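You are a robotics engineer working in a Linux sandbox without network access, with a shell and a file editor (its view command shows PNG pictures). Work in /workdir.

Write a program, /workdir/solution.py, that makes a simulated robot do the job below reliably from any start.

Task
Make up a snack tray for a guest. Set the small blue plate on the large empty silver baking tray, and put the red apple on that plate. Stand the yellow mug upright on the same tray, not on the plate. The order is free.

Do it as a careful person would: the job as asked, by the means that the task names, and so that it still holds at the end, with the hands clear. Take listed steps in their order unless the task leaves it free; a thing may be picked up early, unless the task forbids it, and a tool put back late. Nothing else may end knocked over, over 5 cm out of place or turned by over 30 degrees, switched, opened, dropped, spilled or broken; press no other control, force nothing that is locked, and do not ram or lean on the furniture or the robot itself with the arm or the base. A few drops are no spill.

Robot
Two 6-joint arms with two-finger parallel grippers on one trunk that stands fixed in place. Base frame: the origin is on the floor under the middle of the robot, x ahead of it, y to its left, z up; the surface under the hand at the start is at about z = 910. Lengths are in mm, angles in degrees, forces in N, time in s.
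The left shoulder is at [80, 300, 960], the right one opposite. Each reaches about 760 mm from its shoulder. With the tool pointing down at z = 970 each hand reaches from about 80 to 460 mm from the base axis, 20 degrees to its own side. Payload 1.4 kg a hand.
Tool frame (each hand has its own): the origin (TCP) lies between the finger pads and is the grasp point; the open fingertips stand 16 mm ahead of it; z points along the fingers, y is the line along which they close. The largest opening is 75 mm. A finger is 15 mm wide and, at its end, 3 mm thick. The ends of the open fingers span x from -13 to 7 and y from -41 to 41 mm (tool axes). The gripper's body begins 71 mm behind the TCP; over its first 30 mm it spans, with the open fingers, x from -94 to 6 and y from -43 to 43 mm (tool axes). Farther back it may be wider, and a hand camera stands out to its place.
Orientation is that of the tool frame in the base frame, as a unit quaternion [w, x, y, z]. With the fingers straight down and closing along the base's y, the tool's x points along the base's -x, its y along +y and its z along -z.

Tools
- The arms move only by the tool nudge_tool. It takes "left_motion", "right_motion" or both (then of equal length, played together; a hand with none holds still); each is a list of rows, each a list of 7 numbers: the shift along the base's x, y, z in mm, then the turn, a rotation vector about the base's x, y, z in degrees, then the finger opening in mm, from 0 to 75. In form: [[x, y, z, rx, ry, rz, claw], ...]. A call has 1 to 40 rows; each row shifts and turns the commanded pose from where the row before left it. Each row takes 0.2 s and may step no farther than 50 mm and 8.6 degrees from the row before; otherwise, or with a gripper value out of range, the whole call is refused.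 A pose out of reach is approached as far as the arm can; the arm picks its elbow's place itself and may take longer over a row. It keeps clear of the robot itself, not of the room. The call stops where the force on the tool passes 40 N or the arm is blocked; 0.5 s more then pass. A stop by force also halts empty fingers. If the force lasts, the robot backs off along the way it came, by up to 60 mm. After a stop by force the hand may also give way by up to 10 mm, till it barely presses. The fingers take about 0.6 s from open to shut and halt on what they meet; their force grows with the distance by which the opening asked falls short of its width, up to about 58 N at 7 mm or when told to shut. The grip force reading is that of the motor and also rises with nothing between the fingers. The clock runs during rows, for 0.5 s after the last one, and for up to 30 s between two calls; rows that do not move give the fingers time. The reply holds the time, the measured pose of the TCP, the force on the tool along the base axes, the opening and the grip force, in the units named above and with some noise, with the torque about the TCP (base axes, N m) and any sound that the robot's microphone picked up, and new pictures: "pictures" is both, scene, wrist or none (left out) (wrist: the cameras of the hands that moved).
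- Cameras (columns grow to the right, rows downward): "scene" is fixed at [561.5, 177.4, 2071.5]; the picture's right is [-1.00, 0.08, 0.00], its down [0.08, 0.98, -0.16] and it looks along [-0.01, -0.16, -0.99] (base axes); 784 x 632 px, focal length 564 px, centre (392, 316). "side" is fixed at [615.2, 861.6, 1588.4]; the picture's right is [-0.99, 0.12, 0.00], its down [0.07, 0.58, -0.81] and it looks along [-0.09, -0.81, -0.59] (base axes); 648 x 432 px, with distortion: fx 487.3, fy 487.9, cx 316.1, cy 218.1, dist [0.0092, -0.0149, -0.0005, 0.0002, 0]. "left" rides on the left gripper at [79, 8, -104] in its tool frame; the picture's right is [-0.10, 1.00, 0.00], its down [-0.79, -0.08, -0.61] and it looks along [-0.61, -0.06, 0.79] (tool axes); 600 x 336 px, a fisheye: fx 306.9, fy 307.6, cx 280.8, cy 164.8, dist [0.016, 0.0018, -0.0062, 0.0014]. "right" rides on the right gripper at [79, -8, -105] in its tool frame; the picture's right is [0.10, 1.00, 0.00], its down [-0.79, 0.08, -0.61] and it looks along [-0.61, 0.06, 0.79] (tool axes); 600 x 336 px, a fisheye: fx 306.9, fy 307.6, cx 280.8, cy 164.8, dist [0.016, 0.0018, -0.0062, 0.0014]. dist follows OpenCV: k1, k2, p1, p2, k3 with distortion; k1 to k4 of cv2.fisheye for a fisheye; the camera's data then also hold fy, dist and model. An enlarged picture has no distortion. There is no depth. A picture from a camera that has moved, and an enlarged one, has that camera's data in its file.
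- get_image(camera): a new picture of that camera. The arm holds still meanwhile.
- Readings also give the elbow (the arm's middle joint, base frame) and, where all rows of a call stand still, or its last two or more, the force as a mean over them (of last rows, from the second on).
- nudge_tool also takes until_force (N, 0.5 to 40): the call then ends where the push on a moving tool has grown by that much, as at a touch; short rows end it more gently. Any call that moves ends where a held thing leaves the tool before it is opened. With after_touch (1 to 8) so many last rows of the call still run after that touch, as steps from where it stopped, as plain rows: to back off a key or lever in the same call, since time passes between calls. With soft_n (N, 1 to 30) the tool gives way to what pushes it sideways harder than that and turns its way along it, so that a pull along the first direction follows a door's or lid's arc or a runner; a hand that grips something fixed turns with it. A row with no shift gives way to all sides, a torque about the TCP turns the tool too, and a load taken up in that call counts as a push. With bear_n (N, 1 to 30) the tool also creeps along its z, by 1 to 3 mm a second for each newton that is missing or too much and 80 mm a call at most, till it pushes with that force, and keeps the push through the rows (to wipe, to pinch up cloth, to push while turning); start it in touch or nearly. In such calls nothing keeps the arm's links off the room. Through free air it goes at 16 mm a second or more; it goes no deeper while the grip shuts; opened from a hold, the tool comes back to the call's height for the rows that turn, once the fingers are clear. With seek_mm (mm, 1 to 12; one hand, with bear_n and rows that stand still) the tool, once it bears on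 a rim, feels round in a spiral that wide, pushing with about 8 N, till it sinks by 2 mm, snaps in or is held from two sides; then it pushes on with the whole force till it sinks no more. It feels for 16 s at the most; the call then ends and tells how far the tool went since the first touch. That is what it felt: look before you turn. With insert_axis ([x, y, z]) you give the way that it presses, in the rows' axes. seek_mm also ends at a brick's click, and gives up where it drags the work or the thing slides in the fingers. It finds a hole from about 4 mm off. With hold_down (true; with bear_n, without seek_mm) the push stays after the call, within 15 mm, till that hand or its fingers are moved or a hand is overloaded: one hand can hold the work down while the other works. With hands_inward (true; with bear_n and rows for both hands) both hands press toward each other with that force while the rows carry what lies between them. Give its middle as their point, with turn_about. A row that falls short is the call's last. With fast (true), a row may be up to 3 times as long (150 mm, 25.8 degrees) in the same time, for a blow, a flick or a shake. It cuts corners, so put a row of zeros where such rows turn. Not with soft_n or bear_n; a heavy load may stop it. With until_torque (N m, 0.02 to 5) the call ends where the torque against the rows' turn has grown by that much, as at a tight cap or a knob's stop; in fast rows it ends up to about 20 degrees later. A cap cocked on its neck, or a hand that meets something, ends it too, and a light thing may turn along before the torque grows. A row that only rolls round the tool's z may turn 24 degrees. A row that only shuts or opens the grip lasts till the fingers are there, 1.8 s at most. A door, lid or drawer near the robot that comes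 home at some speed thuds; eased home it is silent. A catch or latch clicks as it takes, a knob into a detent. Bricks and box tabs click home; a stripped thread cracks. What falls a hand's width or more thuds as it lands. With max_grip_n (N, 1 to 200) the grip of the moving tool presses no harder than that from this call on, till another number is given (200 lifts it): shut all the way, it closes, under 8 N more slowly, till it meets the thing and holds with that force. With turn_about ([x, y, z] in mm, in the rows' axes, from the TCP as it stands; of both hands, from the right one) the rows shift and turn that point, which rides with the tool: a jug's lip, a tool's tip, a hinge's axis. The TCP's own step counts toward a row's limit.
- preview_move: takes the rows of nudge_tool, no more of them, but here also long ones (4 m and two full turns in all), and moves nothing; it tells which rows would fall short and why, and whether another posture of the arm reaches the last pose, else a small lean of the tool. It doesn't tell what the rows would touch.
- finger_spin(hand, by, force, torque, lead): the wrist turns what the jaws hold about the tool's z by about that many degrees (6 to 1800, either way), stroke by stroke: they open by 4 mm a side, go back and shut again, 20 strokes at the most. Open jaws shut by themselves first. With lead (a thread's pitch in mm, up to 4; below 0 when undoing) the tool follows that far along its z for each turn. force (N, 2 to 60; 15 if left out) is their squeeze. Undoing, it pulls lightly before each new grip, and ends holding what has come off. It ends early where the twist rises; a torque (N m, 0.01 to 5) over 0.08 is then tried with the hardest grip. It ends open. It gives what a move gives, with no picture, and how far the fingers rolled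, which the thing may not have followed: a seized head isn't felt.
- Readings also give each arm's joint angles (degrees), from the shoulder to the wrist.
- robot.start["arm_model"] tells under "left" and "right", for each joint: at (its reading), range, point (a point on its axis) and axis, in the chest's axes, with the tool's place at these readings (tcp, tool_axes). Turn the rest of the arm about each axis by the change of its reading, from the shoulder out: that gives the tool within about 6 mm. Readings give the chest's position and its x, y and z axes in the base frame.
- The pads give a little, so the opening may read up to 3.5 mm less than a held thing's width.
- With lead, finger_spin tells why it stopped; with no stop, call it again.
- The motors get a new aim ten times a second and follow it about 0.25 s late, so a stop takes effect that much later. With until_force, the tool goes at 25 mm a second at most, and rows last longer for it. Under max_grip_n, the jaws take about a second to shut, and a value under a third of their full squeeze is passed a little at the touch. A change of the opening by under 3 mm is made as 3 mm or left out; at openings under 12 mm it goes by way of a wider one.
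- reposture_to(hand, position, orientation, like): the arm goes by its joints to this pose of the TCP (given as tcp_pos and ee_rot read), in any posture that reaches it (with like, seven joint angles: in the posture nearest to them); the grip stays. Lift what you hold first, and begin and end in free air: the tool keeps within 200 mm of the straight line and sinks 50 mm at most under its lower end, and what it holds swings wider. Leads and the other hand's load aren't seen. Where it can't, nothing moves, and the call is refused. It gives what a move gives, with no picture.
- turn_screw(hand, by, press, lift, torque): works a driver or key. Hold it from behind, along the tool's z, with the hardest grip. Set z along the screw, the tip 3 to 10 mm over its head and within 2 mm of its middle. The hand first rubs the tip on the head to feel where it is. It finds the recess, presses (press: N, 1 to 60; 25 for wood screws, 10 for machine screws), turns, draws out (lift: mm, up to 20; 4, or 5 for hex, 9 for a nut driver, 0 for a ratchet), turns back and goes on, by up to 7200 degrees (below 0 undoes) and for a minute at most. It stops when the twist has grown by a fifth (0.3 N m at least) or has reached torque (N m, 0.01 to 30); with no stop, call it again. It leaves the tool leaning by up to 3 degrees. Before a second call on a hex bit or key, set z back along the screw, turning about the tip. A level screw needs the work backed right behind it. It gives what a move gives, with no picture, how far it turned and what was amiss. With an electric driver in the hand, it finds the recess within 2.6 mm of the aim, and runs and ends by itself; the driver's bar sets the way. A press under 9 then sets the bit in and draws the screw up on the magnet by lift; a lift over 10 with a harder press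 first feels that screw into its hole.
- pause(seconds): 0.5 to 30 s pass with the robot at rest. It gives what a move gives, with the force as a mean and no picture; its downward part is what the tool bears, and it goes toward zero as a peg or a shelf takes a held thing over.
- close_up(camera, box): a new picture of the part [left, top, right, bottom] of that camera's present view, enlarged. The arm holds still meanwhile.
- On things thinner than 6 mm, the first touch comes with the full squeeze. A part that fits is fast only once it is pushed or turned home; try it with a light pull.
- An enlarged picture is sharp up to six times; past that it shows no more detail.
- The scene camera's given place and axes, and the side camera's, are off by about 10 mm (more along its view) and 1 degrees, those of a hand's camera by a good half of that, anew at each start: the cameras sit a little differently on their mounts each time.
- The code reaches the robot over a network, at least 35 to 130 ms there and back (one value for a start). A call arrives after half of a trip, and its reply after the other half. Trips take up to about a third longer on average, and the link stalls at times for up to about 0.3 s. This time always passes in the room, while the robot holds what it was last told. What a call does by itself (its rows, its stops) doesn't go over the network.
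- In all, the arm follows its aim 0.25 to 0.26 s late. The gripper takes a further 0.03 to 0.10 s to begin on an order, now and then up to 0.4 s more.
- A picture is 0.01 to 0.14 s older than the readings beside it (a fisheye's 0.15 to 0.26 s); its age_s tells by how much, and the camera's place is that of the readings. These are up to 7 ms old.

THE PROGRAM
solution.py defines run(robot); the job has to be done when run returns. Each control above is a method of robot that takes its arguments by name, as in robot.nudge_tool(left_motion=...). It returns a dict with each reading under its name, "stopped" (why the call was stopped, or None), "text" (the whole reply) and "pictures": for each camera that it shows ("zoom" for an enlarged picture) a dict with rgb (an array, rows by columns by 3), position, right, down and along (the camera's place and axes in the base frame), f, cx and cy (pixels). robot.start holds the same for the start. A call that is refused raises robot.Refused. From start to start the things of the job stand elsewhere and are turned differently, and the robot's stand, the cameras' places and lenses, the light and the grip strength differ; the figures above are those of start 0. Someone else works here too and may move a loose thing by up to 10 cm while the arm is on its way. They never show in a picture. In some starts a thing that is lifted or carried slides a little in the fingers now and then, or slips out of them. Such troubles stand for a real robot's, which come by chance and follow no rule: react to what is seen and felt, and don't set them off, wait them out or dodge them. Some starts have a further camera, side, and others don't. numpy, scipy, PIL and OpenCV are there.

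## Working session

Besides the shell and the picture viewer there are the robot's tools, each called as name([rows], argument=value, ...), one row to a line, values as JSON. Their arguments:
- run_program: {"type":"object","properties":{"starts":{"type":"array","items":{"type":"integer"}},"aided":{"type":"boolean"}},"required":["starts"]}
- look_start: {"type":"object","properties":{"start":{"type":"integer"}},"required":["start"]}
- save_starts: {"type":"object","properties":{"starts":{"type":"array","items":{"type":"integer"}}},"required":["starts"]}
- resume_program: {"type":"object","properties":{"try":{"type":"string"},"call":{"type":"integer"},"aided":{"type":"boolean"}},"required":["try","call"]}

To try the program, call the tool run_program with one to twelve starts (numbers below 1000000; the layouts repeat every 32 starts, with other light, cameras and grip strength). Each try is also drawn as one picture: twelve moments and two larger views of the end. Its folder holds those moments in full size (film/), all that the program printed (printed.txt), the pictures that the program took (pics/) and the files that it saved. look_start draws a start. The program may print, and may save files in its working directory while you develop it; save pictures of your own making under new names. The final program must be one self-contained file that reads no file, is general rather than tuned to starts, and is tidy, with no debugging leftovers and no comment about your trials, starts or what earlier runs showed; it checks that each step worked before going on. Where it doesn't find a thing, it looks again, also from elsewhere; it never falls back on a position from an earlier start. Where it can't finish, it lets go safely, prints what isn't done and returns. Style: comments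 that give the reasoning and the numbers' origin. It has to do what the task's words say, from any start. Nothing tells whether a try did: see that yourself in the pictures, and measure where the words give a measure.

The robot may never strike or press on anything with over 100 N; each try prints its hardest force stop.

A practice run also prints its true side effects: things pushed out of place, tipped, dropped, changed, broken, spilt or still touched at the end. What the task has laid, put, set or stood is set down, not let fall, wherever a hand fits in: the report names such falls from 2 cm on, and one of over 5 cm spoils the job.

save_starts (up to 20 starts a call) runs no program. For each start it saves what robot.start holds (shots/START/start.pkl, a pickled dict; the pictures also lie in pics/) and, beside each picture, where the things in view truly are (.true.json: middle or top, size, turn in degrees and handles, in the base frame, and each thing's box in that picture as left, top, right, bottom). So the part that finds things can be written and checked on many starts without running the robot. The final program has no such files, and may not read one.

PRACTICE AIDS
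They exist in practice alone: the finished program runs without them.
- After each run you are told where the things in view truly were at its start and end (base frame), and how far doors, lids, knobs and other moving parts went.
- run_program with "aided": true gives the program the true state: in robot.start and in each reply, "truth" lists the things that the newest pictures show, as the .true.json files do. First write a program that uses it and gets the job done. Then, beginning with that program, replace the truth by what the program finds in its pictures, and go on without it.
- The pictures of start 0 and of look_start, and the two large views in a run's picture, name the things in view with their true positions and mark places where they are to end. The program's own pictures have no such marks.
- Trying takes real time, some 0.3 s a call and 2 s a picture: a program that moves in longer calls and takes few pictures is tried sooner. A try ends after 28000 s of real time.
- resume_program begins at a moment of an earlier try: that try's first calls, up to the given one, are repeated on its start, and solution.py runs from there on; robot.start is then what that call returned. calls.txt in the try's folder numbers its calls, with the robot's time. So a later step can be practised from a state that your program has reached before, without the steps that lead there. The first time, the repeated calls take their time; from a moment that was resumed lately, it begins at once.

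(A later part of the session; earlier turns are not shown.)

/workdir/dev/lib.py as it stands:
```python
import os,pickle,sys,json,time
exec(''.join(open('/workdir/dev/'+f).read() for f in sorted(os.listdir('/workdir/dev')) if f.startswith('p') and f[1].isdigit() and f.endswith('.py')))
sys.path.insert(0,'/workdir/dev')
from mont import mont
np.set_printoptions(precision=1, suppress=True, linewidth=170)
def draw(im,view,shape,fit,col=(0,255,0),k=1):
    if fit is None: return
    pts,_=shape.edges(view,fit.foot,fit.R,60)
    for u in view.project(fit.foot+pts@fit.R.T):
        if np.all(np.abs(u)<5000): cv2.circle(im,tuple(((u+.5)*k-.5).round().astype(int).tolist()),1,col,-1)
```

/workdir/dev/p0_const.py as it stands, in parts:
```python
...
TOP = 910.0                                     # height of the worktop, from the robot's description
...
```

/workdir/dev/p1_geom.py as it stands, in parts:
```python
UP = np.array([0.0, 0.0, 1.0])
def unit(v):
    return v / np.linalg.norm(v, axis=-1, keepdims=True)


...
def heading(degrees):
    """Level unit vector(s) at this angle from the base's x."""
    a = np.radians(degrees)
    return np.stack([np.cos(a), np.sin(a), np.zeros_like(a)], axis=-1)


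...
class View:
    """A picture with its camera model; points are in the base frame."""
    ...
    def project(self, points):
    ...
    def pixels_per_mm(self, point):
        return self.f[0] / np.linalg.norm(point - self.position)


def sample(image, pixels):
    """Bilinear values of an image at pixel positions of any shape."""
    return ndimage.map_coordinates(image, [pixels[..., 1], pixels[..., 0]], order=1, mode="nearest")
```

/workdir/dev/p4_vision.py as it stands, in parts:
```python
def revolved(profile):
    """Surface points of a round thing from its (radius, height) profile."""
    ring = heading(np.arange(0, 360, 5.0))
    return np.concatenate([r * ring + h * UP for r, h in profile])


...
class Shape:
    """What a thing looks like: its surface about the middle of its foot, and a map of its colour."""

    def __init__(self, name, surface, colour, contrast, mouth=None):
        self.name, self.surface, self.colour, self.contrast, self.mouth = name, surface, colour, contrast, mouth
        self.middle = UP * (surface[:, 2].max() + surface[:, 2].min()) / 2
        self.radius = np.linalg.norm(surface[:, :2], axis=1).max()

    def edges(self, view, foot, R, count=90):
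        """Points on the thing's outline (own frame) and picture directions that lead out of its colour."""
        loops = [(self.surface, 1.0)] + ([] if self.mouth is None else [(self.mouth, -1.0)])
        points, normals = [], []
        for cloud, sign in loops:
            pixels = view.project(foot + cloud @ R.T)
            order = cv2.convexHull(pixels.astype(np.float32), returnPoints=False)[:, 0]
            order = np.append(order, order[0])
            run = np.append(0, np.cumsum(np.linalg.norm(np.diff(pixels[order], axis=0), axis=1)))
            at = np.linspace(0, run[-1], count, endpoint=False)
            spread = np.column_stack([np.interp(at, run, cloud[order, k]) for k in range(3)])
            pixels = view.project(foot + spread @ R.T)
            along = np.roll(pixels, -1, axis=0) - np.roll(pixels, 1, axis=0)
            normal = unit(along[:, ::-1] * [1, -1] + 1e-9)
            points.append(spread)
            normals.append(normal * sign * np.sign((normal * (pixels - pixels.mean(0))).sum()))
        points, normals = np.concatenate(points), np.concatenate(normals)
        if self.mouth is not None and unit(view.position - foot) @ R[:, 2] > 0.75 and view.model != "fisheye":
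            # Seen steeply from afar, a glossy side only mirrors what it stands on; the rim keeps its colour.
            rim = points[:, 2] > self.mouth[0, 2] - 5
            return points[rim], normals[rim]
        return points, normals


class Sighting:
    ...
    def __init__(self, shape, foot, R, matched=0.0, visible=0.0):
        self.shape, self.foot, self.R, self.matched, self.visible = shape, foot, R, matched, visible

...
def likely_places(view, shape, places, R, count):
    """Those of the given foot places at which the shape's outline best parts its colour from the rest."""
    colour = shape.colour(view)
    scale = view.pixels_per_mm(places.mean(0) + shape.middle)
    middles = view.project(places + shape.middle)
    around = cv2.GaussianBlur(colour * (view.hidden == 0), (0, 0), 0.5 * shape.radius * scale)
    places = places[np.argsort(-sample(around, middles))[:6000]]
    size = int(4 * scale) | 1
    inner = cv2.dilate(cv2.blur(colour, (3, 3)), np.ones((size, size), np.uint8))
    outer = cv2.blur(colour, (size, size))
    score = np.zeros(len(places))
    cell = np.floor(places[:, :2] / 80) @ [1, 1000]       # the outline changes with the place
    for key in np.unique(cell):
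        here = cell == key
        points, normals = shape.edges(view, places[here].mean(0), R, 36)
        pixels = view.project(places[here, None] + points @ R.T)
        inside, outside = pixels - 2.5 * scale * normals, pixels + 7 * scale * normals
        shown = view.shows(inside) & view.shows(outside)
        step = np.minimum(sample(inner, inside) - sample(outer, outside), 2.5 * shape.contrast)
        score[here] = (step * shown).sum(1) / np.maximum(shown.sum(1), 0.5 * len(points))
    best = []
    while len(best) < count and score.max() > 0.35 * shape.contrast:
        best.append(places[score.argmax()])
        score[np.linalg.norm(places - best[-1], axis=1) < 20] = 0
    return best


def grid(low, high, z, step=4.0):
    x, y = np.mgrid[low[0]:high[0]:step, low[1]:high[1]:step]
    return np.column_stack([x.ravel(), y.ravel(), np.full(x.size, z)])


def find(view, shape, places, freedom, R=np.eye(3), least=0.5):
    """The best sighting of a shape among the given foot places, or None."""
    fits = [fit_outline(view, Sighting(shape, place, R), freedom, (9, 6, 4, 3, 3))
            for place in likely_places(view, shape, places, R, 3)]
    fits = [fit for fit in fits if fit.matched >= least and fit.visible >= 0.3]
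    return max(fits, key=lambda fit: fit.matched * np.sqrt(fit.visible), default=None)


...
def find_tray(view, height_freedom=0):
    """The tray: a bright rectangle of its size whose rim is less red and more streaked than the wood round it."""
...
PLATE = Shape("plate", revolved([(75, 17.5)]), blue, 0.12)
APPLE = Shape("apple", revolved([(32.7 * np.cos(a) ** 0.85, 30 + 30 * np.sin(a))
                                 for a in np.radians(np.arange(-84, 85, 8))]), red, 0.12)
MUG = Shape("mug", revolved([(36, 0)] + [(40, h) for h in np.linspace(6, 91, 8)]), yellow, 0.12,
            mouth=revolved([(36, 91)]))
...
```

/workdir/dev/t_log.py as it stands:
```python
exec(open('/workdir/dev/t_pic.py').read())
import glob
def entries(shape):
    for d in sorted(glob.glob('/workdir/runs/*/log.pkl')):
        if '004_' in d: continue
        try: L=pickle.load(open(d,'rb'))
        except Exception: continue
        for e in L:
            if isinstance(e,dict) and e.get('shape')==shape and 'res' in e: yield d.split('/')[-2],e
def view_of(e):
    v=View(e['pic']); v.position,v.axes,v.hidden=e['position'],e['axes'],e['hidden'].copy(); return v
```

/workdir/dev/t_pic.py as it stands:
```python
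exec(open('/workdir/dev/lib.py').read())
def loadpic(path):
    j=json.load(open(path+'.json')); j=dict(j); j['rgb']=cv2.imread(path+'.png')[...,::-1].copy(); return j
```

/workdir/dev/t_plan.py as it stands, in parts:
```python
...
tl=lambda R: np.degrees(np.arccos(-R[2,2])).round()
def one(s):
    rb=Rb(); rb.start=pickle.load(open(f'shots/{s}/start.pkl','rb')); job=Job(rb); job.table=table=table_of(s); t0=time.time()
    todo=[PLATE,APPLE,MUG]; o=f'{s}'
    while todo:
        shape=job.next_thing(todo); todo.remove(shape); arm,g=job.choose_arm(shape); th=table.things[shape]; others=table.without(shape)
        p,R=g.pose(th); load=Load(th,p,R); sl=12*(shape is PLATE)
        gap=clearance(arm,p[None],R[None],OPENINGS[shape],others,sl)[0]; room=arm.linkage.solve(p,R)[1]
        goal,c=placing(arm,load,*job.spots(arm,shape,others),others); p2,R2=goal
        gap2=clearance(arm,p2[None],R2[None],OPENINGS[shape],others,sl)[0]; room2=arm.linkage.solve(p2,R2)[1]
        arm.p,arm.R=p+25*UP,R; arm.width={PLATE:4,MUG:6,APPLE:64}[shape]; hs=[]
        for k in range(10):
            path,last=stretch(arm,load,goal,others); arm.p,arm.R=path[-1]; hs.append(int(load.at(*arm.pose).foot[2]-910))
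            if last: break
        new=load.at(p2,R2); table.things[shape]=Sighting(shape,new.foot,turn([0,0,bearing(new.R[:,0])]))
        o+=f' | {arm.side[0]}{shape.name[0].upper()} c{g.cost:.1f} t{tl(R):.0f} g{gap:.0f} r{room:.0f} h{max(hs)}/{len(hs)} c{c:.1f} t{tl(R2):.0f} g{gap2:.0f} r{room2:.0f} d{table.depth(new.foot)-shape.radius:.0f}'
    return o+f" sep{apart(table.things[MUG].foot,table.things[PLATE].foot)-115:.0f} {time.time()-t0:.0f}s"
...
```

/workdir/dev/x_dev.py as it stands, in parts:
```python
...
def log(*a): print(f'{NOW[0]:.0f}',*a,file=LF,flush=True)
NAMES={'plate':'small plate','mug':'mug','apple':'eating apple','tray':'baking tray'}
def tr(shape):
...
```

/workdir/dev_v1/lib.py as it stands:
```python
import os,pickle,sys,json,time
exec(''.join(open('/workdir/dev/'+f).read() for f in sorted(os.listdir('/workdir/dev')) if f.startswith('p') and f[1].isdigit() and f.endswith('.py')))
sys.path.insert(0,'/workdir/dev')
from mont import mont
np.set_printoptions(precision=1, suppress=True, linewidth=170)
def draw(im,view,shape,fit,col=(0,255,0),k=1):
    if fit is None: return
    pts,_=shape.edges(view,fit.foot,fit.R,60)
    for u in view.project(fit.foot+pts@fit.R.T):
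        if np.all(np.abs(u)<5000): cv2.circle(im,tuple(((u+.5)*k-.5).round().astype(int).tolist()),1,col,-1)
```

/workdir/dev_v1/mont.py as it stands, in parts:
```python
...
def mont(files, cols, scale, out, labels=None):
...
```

View /workdir/view/a.png

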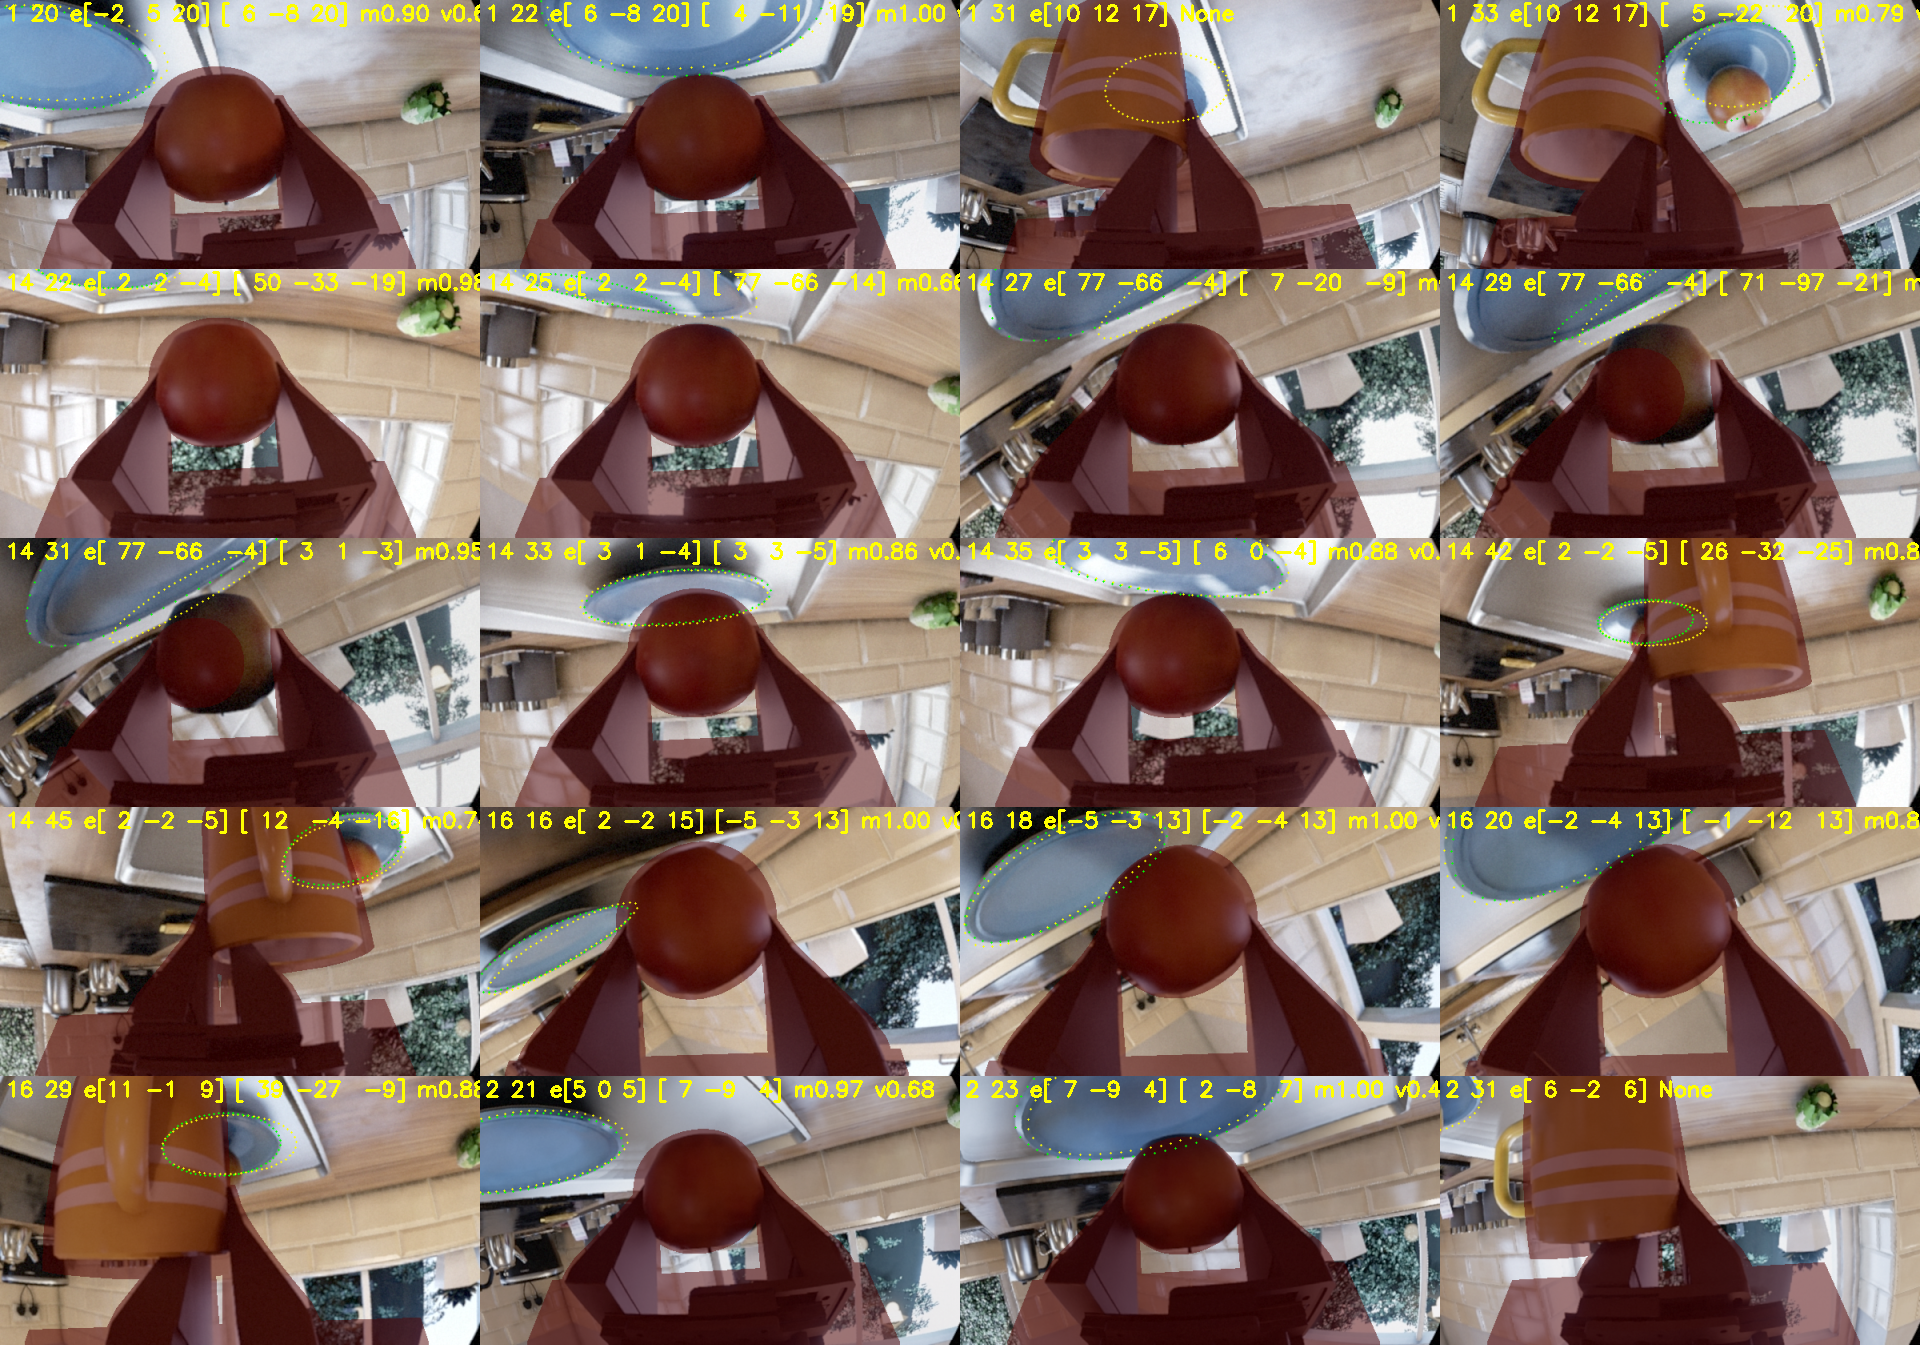

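```bash
cd /workdir; python3 - <<'E'
import re
s=open('dev/p4_vision.py').read()
s=s.replace('''    middles = view.project(places + shape.middle)
    around = cv2.GaussianBlur(colour * (view.hidden == 0), (0, 0), 0.5 * shape.radius * scale)
    places = places[np.argsort(-sample(around, middles))[:6000]]
    size = int(4 * scale) | 1
    inner = cv2.dilate(cv2.blur(colour, (3, 3)), np.ones((size, size), np.uint8))
    outer = cv2.blur(colour, (size, size))
''','''    size = int(4 * scale) | 1
    inner = cv2.dilate(cv2.blur(colour, (3, 3)), np.ones((size, size), np.uint8))
    outer = cv2.blur(colour, (size, size))
    # To save time, only the places are scored at which a dozen points of the surface meet the most colour.
    probes = 0.9 * (shape.surface[::len(shape.surface) // 12 + 1] - shape.middle) + shape.middle
    tint = sample(inner * (view.hidden == 0), view.project(places[:, None] + probes @ R.T)).mean(1)
    places = places[np.argsort(-tint)[:6000]]
''')
s=s.replace('''APPLE = Shape("apple", revolved([(32.7 * np.cos(a) ** 0.85, 30 + 30 * np.sin(a))
                                 for a in np.radians(np.arange(-84, 85, 8))]), red, 0.12)''','''APPLE = Shape("apple", revolved([(19, 0), (29.3, 17), (32.7, 34), (28.5, 51), (19, 59.5)]), red, 0.12, glare=52)''')
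s=s.replace('''    def __init__(self, name, surface, colour, contrast, mouth=None):
        self.name, self.surface, self.colour, self.contrast, self.mouth = name, surface, colour, contrast, mouth
''','''    def __init__(self, name, surface, colour, contrast, mouth=None, glare=np.inf):
        self.name, self.surface, self.colour, self.contrast = name, surface, colour, contrast
        self.mouth = mouth      # the ring round an opening that has another colour
        self.glare = glare      # the height from which a glossy top mirrors the window and shows no colour
''')
s=s.replace('''        if self.mouth is not None and unit(view.position - foot) @ R[:, 2] > 0.75 and view.model != "fisheye":
            # Seen steeply from afar, a glossy side only mirrors what it stands on; the rim keeps its colour.
            rim = points[:, 2] > self.mouth[0, 2] - 5
            return points[rim], normals[rim]
        return points, normals
''','''        keep = points[:, 2] < self.glare
        if self.mouth is not None and unit(view.position - foot) @ R[:, 2] > 0.75 and view.model != "fisheye":
            # Seen steeply from afar, a glossy side only mirrors what it stands on; the rim keeps its colour.
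            keep = points[:, 2] > self.mouth[0, 2] - 5
        return points[keep], normals[keep]
''')
open('dev/p4_vision.py','w').write(s)
E
cat > /tmp/t3.py <<'E'
exec(open('/workdir/dev/t_log.py').read())
N={'apple':'eating apple','mug':'mug','plate':'small plate'}
def truth(e,n):
    t=e['truth'][N.get(n,n)]; c=np.array(t['centre'],float)
    if n=='mug': c=c-18*heading(t['yaw'])
    return c-UP*{'apple':30,'mug':46,'plate':10}.get(n,9)
ims=[];lab=[];cache={}
for shape in (APPLE,MUG):
  for d,e in entries(shape.name):
    if e['opening']>0: continue
    if d not in cache:
        js={f[:-5]:json.load(open(f)) for f in sorted(glob.glob(f'/workdir/runs/{d}/pics/*.json'))}
        first=[k for k in js if k.endswith('scene')][1]; v=View(loadpic(first)); rise=TOP-find_tray(v,6).foot[2]; v.position[2]+=rise
        cache[d]=js,rise,find_tray(v).foot-truth(e,'baking tray')
    js,rise,off=cache[d]; ks=list(js)
    k=[i for i,k in enumerate(ks) if np.allclose(js[k]['position'],e['pic']['position'])][0]
    if not ks[k+1].endswith('scene') or int(ks[k+1].split('/')[-1][:3])!=int(ks[k].split('/')[-1][:3])+1: continue
    v=View(loadpic(ks[k+1])); v.position[2]+=rise
    t=truth(e,shape.name)+off*[1,1,0]
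    f=find(v,shape,grid(t-37,t+43,t[2]),FLAT,np.eye(3),0.2)
    c=v.project(t+shape.middle); s=int(110*v.pixels_per_mm(t))
    M=np.array([[100/s,0,100-c[0]*100/s],[0,100/s,100-c[1]*100/s]]); im=cv2.warpAffine(v.rgb[...,::-1].copy(),M,(200,200))
    if f is not None:
        for u in v.project(f.foot+shape.edges(v,f.foot,f.R,30)[0]): cv2.circle(im,tuple((M@[*u,1]).round().astype(int).tolist()),1,(0,255,0),-1)
    ims.append(im); lab.append(d[9:]+' '+('None' if f is None else f"{(f.foot-t)[:2].round().astype(int)} {f.matched:.2f}"))
mont(ims,8,1,'/workdir/view/a.png',lab)
E
python3 /tmp/t3.py
```

```text
(no output)
```

View /workdir/view/a.png

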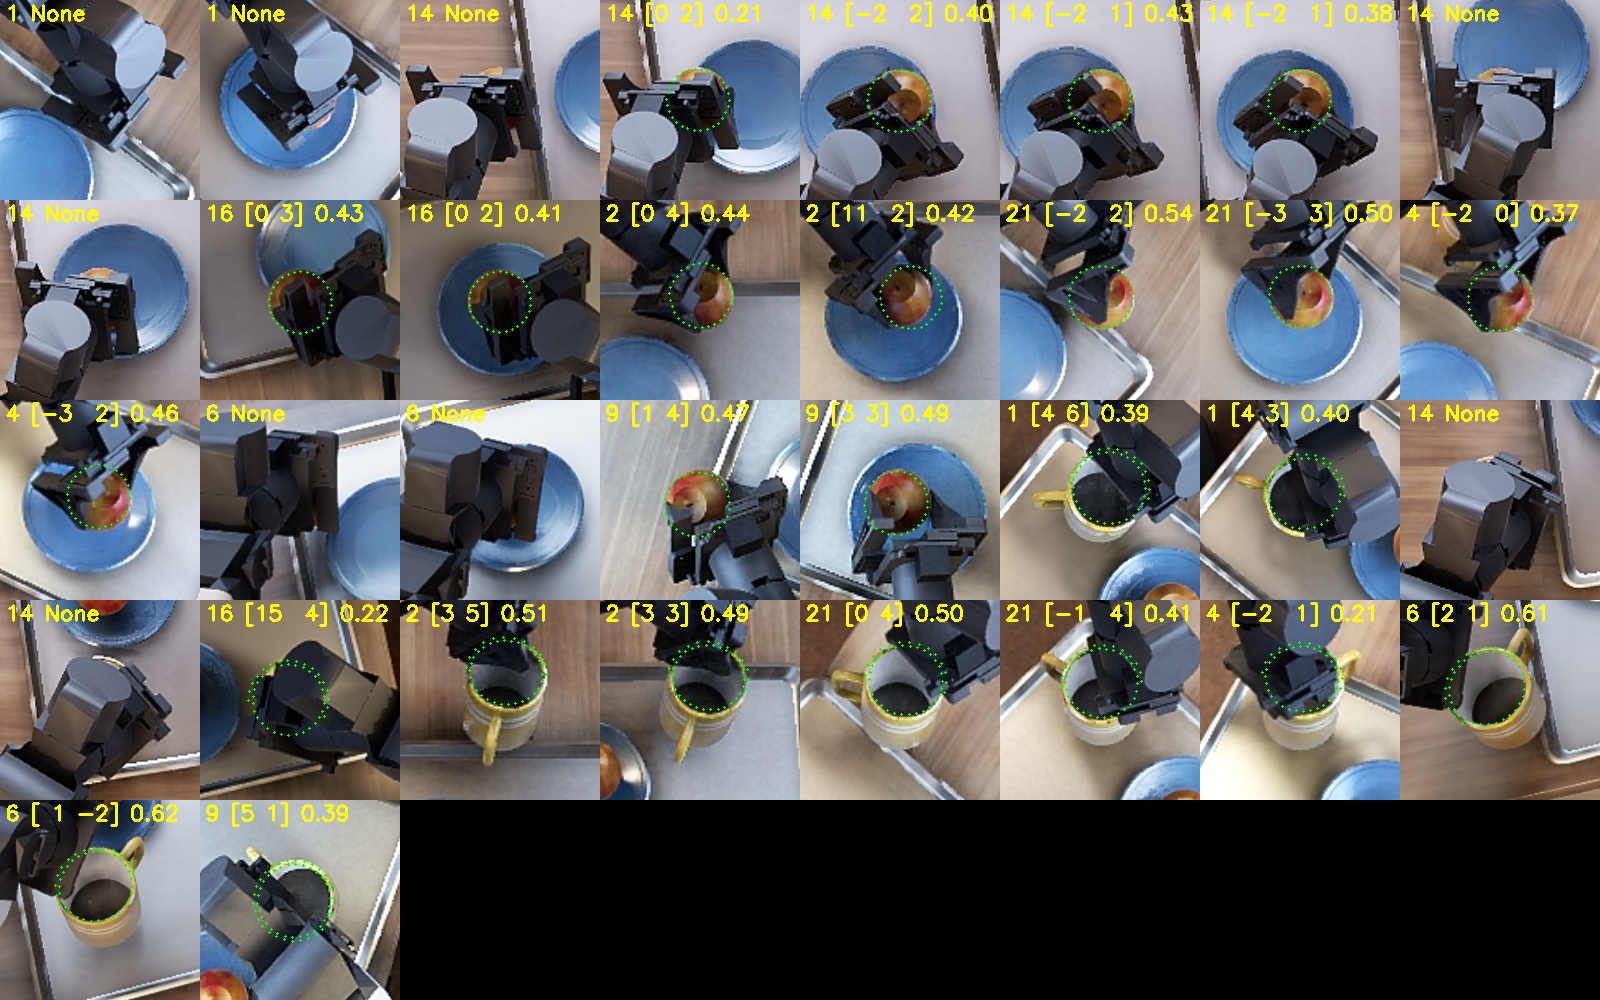

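```bash
cd /workdir; sed -i 's/^def one(s):/def one(s,force=None):/; s/shape=job.next_thing(todo); todo.remove(shape);/shape=job.next_thing(todo)\n        if force is not None:\n            job.mug_first=force and APPLE in todo and MUG in todo; shape=PLATE if PLATE in todo else MUG if job.mug_first else todo[0]\n        todo.remove(shape);/' dev/t_plan.py
cat > /tmp/t4.py <<'E'
__name__='x'
exec(open('/workdir/dev/t_plan.py').read())
for s in map(int,sys.argv[1:]):
    for f in (False,True): print(one(s,f),flush=True)
E
export OMP_NUM_THREADS=1; (python3 /tmp/t4.py 4 14 15 > /tmp/o1 &  python3 /tmp/t4.py 25 27 28 > /tmp/o2; wait); cat /tmp/o1 /tmp/o2
```

```text
4 | rP c0.0 t60 g27 r31 h56/4 c0.1 t60 g13 r14 d40 | lA c0.5 t49 g14 r18 h80/3 c0.0 t49 g14 r37 d82 | lM c0.1 t30 g48 r23 h52/3 c0.0 t30 g57 r24 d45 sep37 3s
4 | rP c0.0 t60 g27 r31 h56/4 c0.1 t60 g13 r14 d40 | lM c0.1 t30 g48 r23 h52/3 c0.0 t30 g57 r24 d45 | lA c0.4 t52 g18 r30 h42/3 c0.1 t46 g20 r28 d82 sep37 3s
14 | rP c0.0 t60 g27 r32 h56/4 c2.6 t60 g10 r30 d40 | lA c0.5 t52 g18 r42 h99/4 c1.1 t59 g13 r8 d78 | lM c0.4 t38 g64 r37 h48/2 c0.8 t38 g52 r15 d35 sep31 5s
14 | rP c0.0 t60 g27 r32 h56/4 c3.0 t60 g17 r30 d30 | lM c1.0 t50 g63 r62 h52/3 c1.5 t50 g50 r13 d35 | lA c0.4 t52 g18 r47 h43/3 c0.7 t59 g13 r11 d72 sep28 4s
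15 | rP c0.0 t60 g27 r17 h43/3 c0.2 t57 g12 r32 d40 | lA c0.4 t52 g18 r67 h67/3 c0.0 t52 g19 r32 d82 | lM c0.0 t22 g66 r31 h48/2 c0.0 t22 g57 r19 d45 sep36 3s
15 | rP c0.0 t60 g27 r17 h43/3 c0.2 t57 g12 r32 d40 | lM c0.1 t30 g65 r42 h48/3 c0.1 t30 g51 r17 d45 | lA c0.4 t52 g18 r69 h43/3 c0.0 t52 g14 r35 d82 sep34 3s
25 | rP c0.0 t60 g27 r22 h40/3 c0.5 t60 g10 r25 d40 | lA c0.4 t52 g18 r33 h89/3 c0.0 t52 g14 r20 d82 | lM c0.0 t26 g65 r26 h47/2 c0.1 t26 g55 r17 d45 sep38 3s
25 | rP c0.0 t60 g27 r22 h40/3 c0.6 t60 g10 r25 d40 | lM c0.2 t34 g65 r38 h48/3 c0.3 t34 g55 r15 d45 | lA c0.4 t52 g18 r34 h41/3 c0.2 t52 g11 r14 d82 sep31 3s
27 | rP c0.0 t60 g27 r32 h40/4 c0.4 t60 g13 r20 d40 | lA c0.3 t49 g10 r30 h98/4 c0.2 t55 g12 r28 d82 | lM c0.1 t30 g65 r28 h48/2 c0.0 t30 g53 r29 d45 sep38 3s
27 | rP c0.0 t60 g27 r32 h40/4 c0.5 t60 g12 r20 d40 | lM c0.1 t30 g64 r28 h48/3 c0.3 t30 g61 r15 d45 | lA c0.3 t46 g10 r29 h41/3 c0.3 t46 g10 r14 d82 sep28 3s
28 | rP c0.0 t60 g27 r32 h40/4 c0.3 t60 g16 r25 d40 | lA c0.3 t43 g10 r34 h62/2 c0.2 t49 g11 r22 d82 | lM c0.0 t22 g66 r26 h48/2 c0.0 t22 g54 r17 d45 sep38 3s
28 | rP c0.0 t60 g27 r32 h40/4 c0.4 t60 g16 r25 d40 | lM c0.1 t30 g65 r38 h48/3 c0.1 t30 g56 r15 d45 | lA c0.4 t52 g18 r53 h41/2 c0.1 t52 g12 r16 d82 sep36 3s
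```

```bash
cd /workdir; for d in runs/009_start* runs/007_start*; do echo -n "$(basename $d): "; grep -E "offset|bearings" $d/log.txt | awk '{ $1=""; print }' | sed 's/offset/o/; s/bearings/b/; s/  */ /g; s/\[ /[/' | sed -E 's/([0-9]+)\.[0-9]*/\1/g' | uniq | tr -d '\n'; echo; done
```

```text
009_start1:  o [10 12 -26] o [18 9 -27] o [15 12 -21] b [17 12 -21] b [16 14 -21] o [26 14 17] o [9 13 20] o [17 0 19] b [17 0 19] o [24 18 18] o [21 21 16] b [21 21 16] o [21 21 16] DISAGREES b [21 21 16]
009_start14:  o [4 -4 -7] o [5 -1 -6] b [9 0 -6] b [9 -0 -6] o [0 0 0] DISAGREES o [21 -2 -13] o [9 -0 -4] o [9 -0 -4] DISAGREES b [9 -0 -4] o [9 -0 -4] DISAGREES b [9 -0 -4] o [9 -0 -4] DISAGREES b [9 -0 -4] o [10 1 -5] b [10 1 -5] o [12 -1 -4] b [12 -1 -4] o [3 -6 -4 ] o [8 -4 -4] o [8 -4 -4] DISAGREES b [8 -4 -4] o [18 -6 -16] b [18 -6 -16]
009_start16:  o [23 14 -24] o [25 11 -20 ] b [26 6 -20 ] b [25 5 -20 ] o [29 -4 12] o [23 1 14] o [16 0 12] b [16 0 12] o [19 -1 13] b [19 -1 13] o [36 -1 6] o [32 1 8] b [32 1 8] o [32 1 8] DISAGREES b [32 1 8]
009_start2:  o [15 12 -7] o [14 13 -4] b [13 11 -4] b [10 12 -4] o [33 17 0] o [10 5 11] o [12 7 5] o [14 -1 3] b [14 -1 3] o [11 6 7] o [13 4 6] b [13 4 6]
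009_start21:  o [-8 7 -20] o [-6 7 -17] b [1 2 -17] b [3 5 -17] o [-0 6 5] o [-2 11 5] b [-2 11 5] o [-2 3 3] b [-2 3 3] o [3 4 0] o [2 8 1] b [2 8 1] o [12 -7 -15] b [12 -7 -15]
009_start4:  o [-7 -22 -1] o [-6 -22 -2] b [-5 -16 -2] b [-6 -14 -2] o [5 -34 -8] o [-10 -29 -0] o [0 -38 2] b [0 -38 2] o [-14 -29 -1 ] o [-10 -28 -0] o [-1 -26 -4 ] b [-1 -26 -4 ]
009_start6:  o [8 -2 22] o [9 2 19 ] b [11 6 19 ] b [10 5 19 ] o [24 -4 6] o [19 0 6] o [4 7 12] b [4 7 12] o [18 -3 7] b [18 -3 7] o [26 -5 2] o [24 -2 3 ] b [24 -2 3 ] o [36 -10 -9] b [36 -10 -9]
009_start9:  o [-6 -1 -10] o [-4 -0 -10 ] b [4 -1 -10 ] b [5 -0 -10 ] o [8 -12 23] o [0 -12 23] o [5 -21 3] b [5 -21 3] o [0 -11 7] b [0 -11 7] o [15 3 15] o [13 8 13] o [26 -9 7] b [26 -9 7] o [17 -24 26] b [17 -24 26]
007_start1: 
007_start2: 
007_start3: 
007_start4: 
007_start5: 
007_start6: 
007_start7: 
007_start8: 
```

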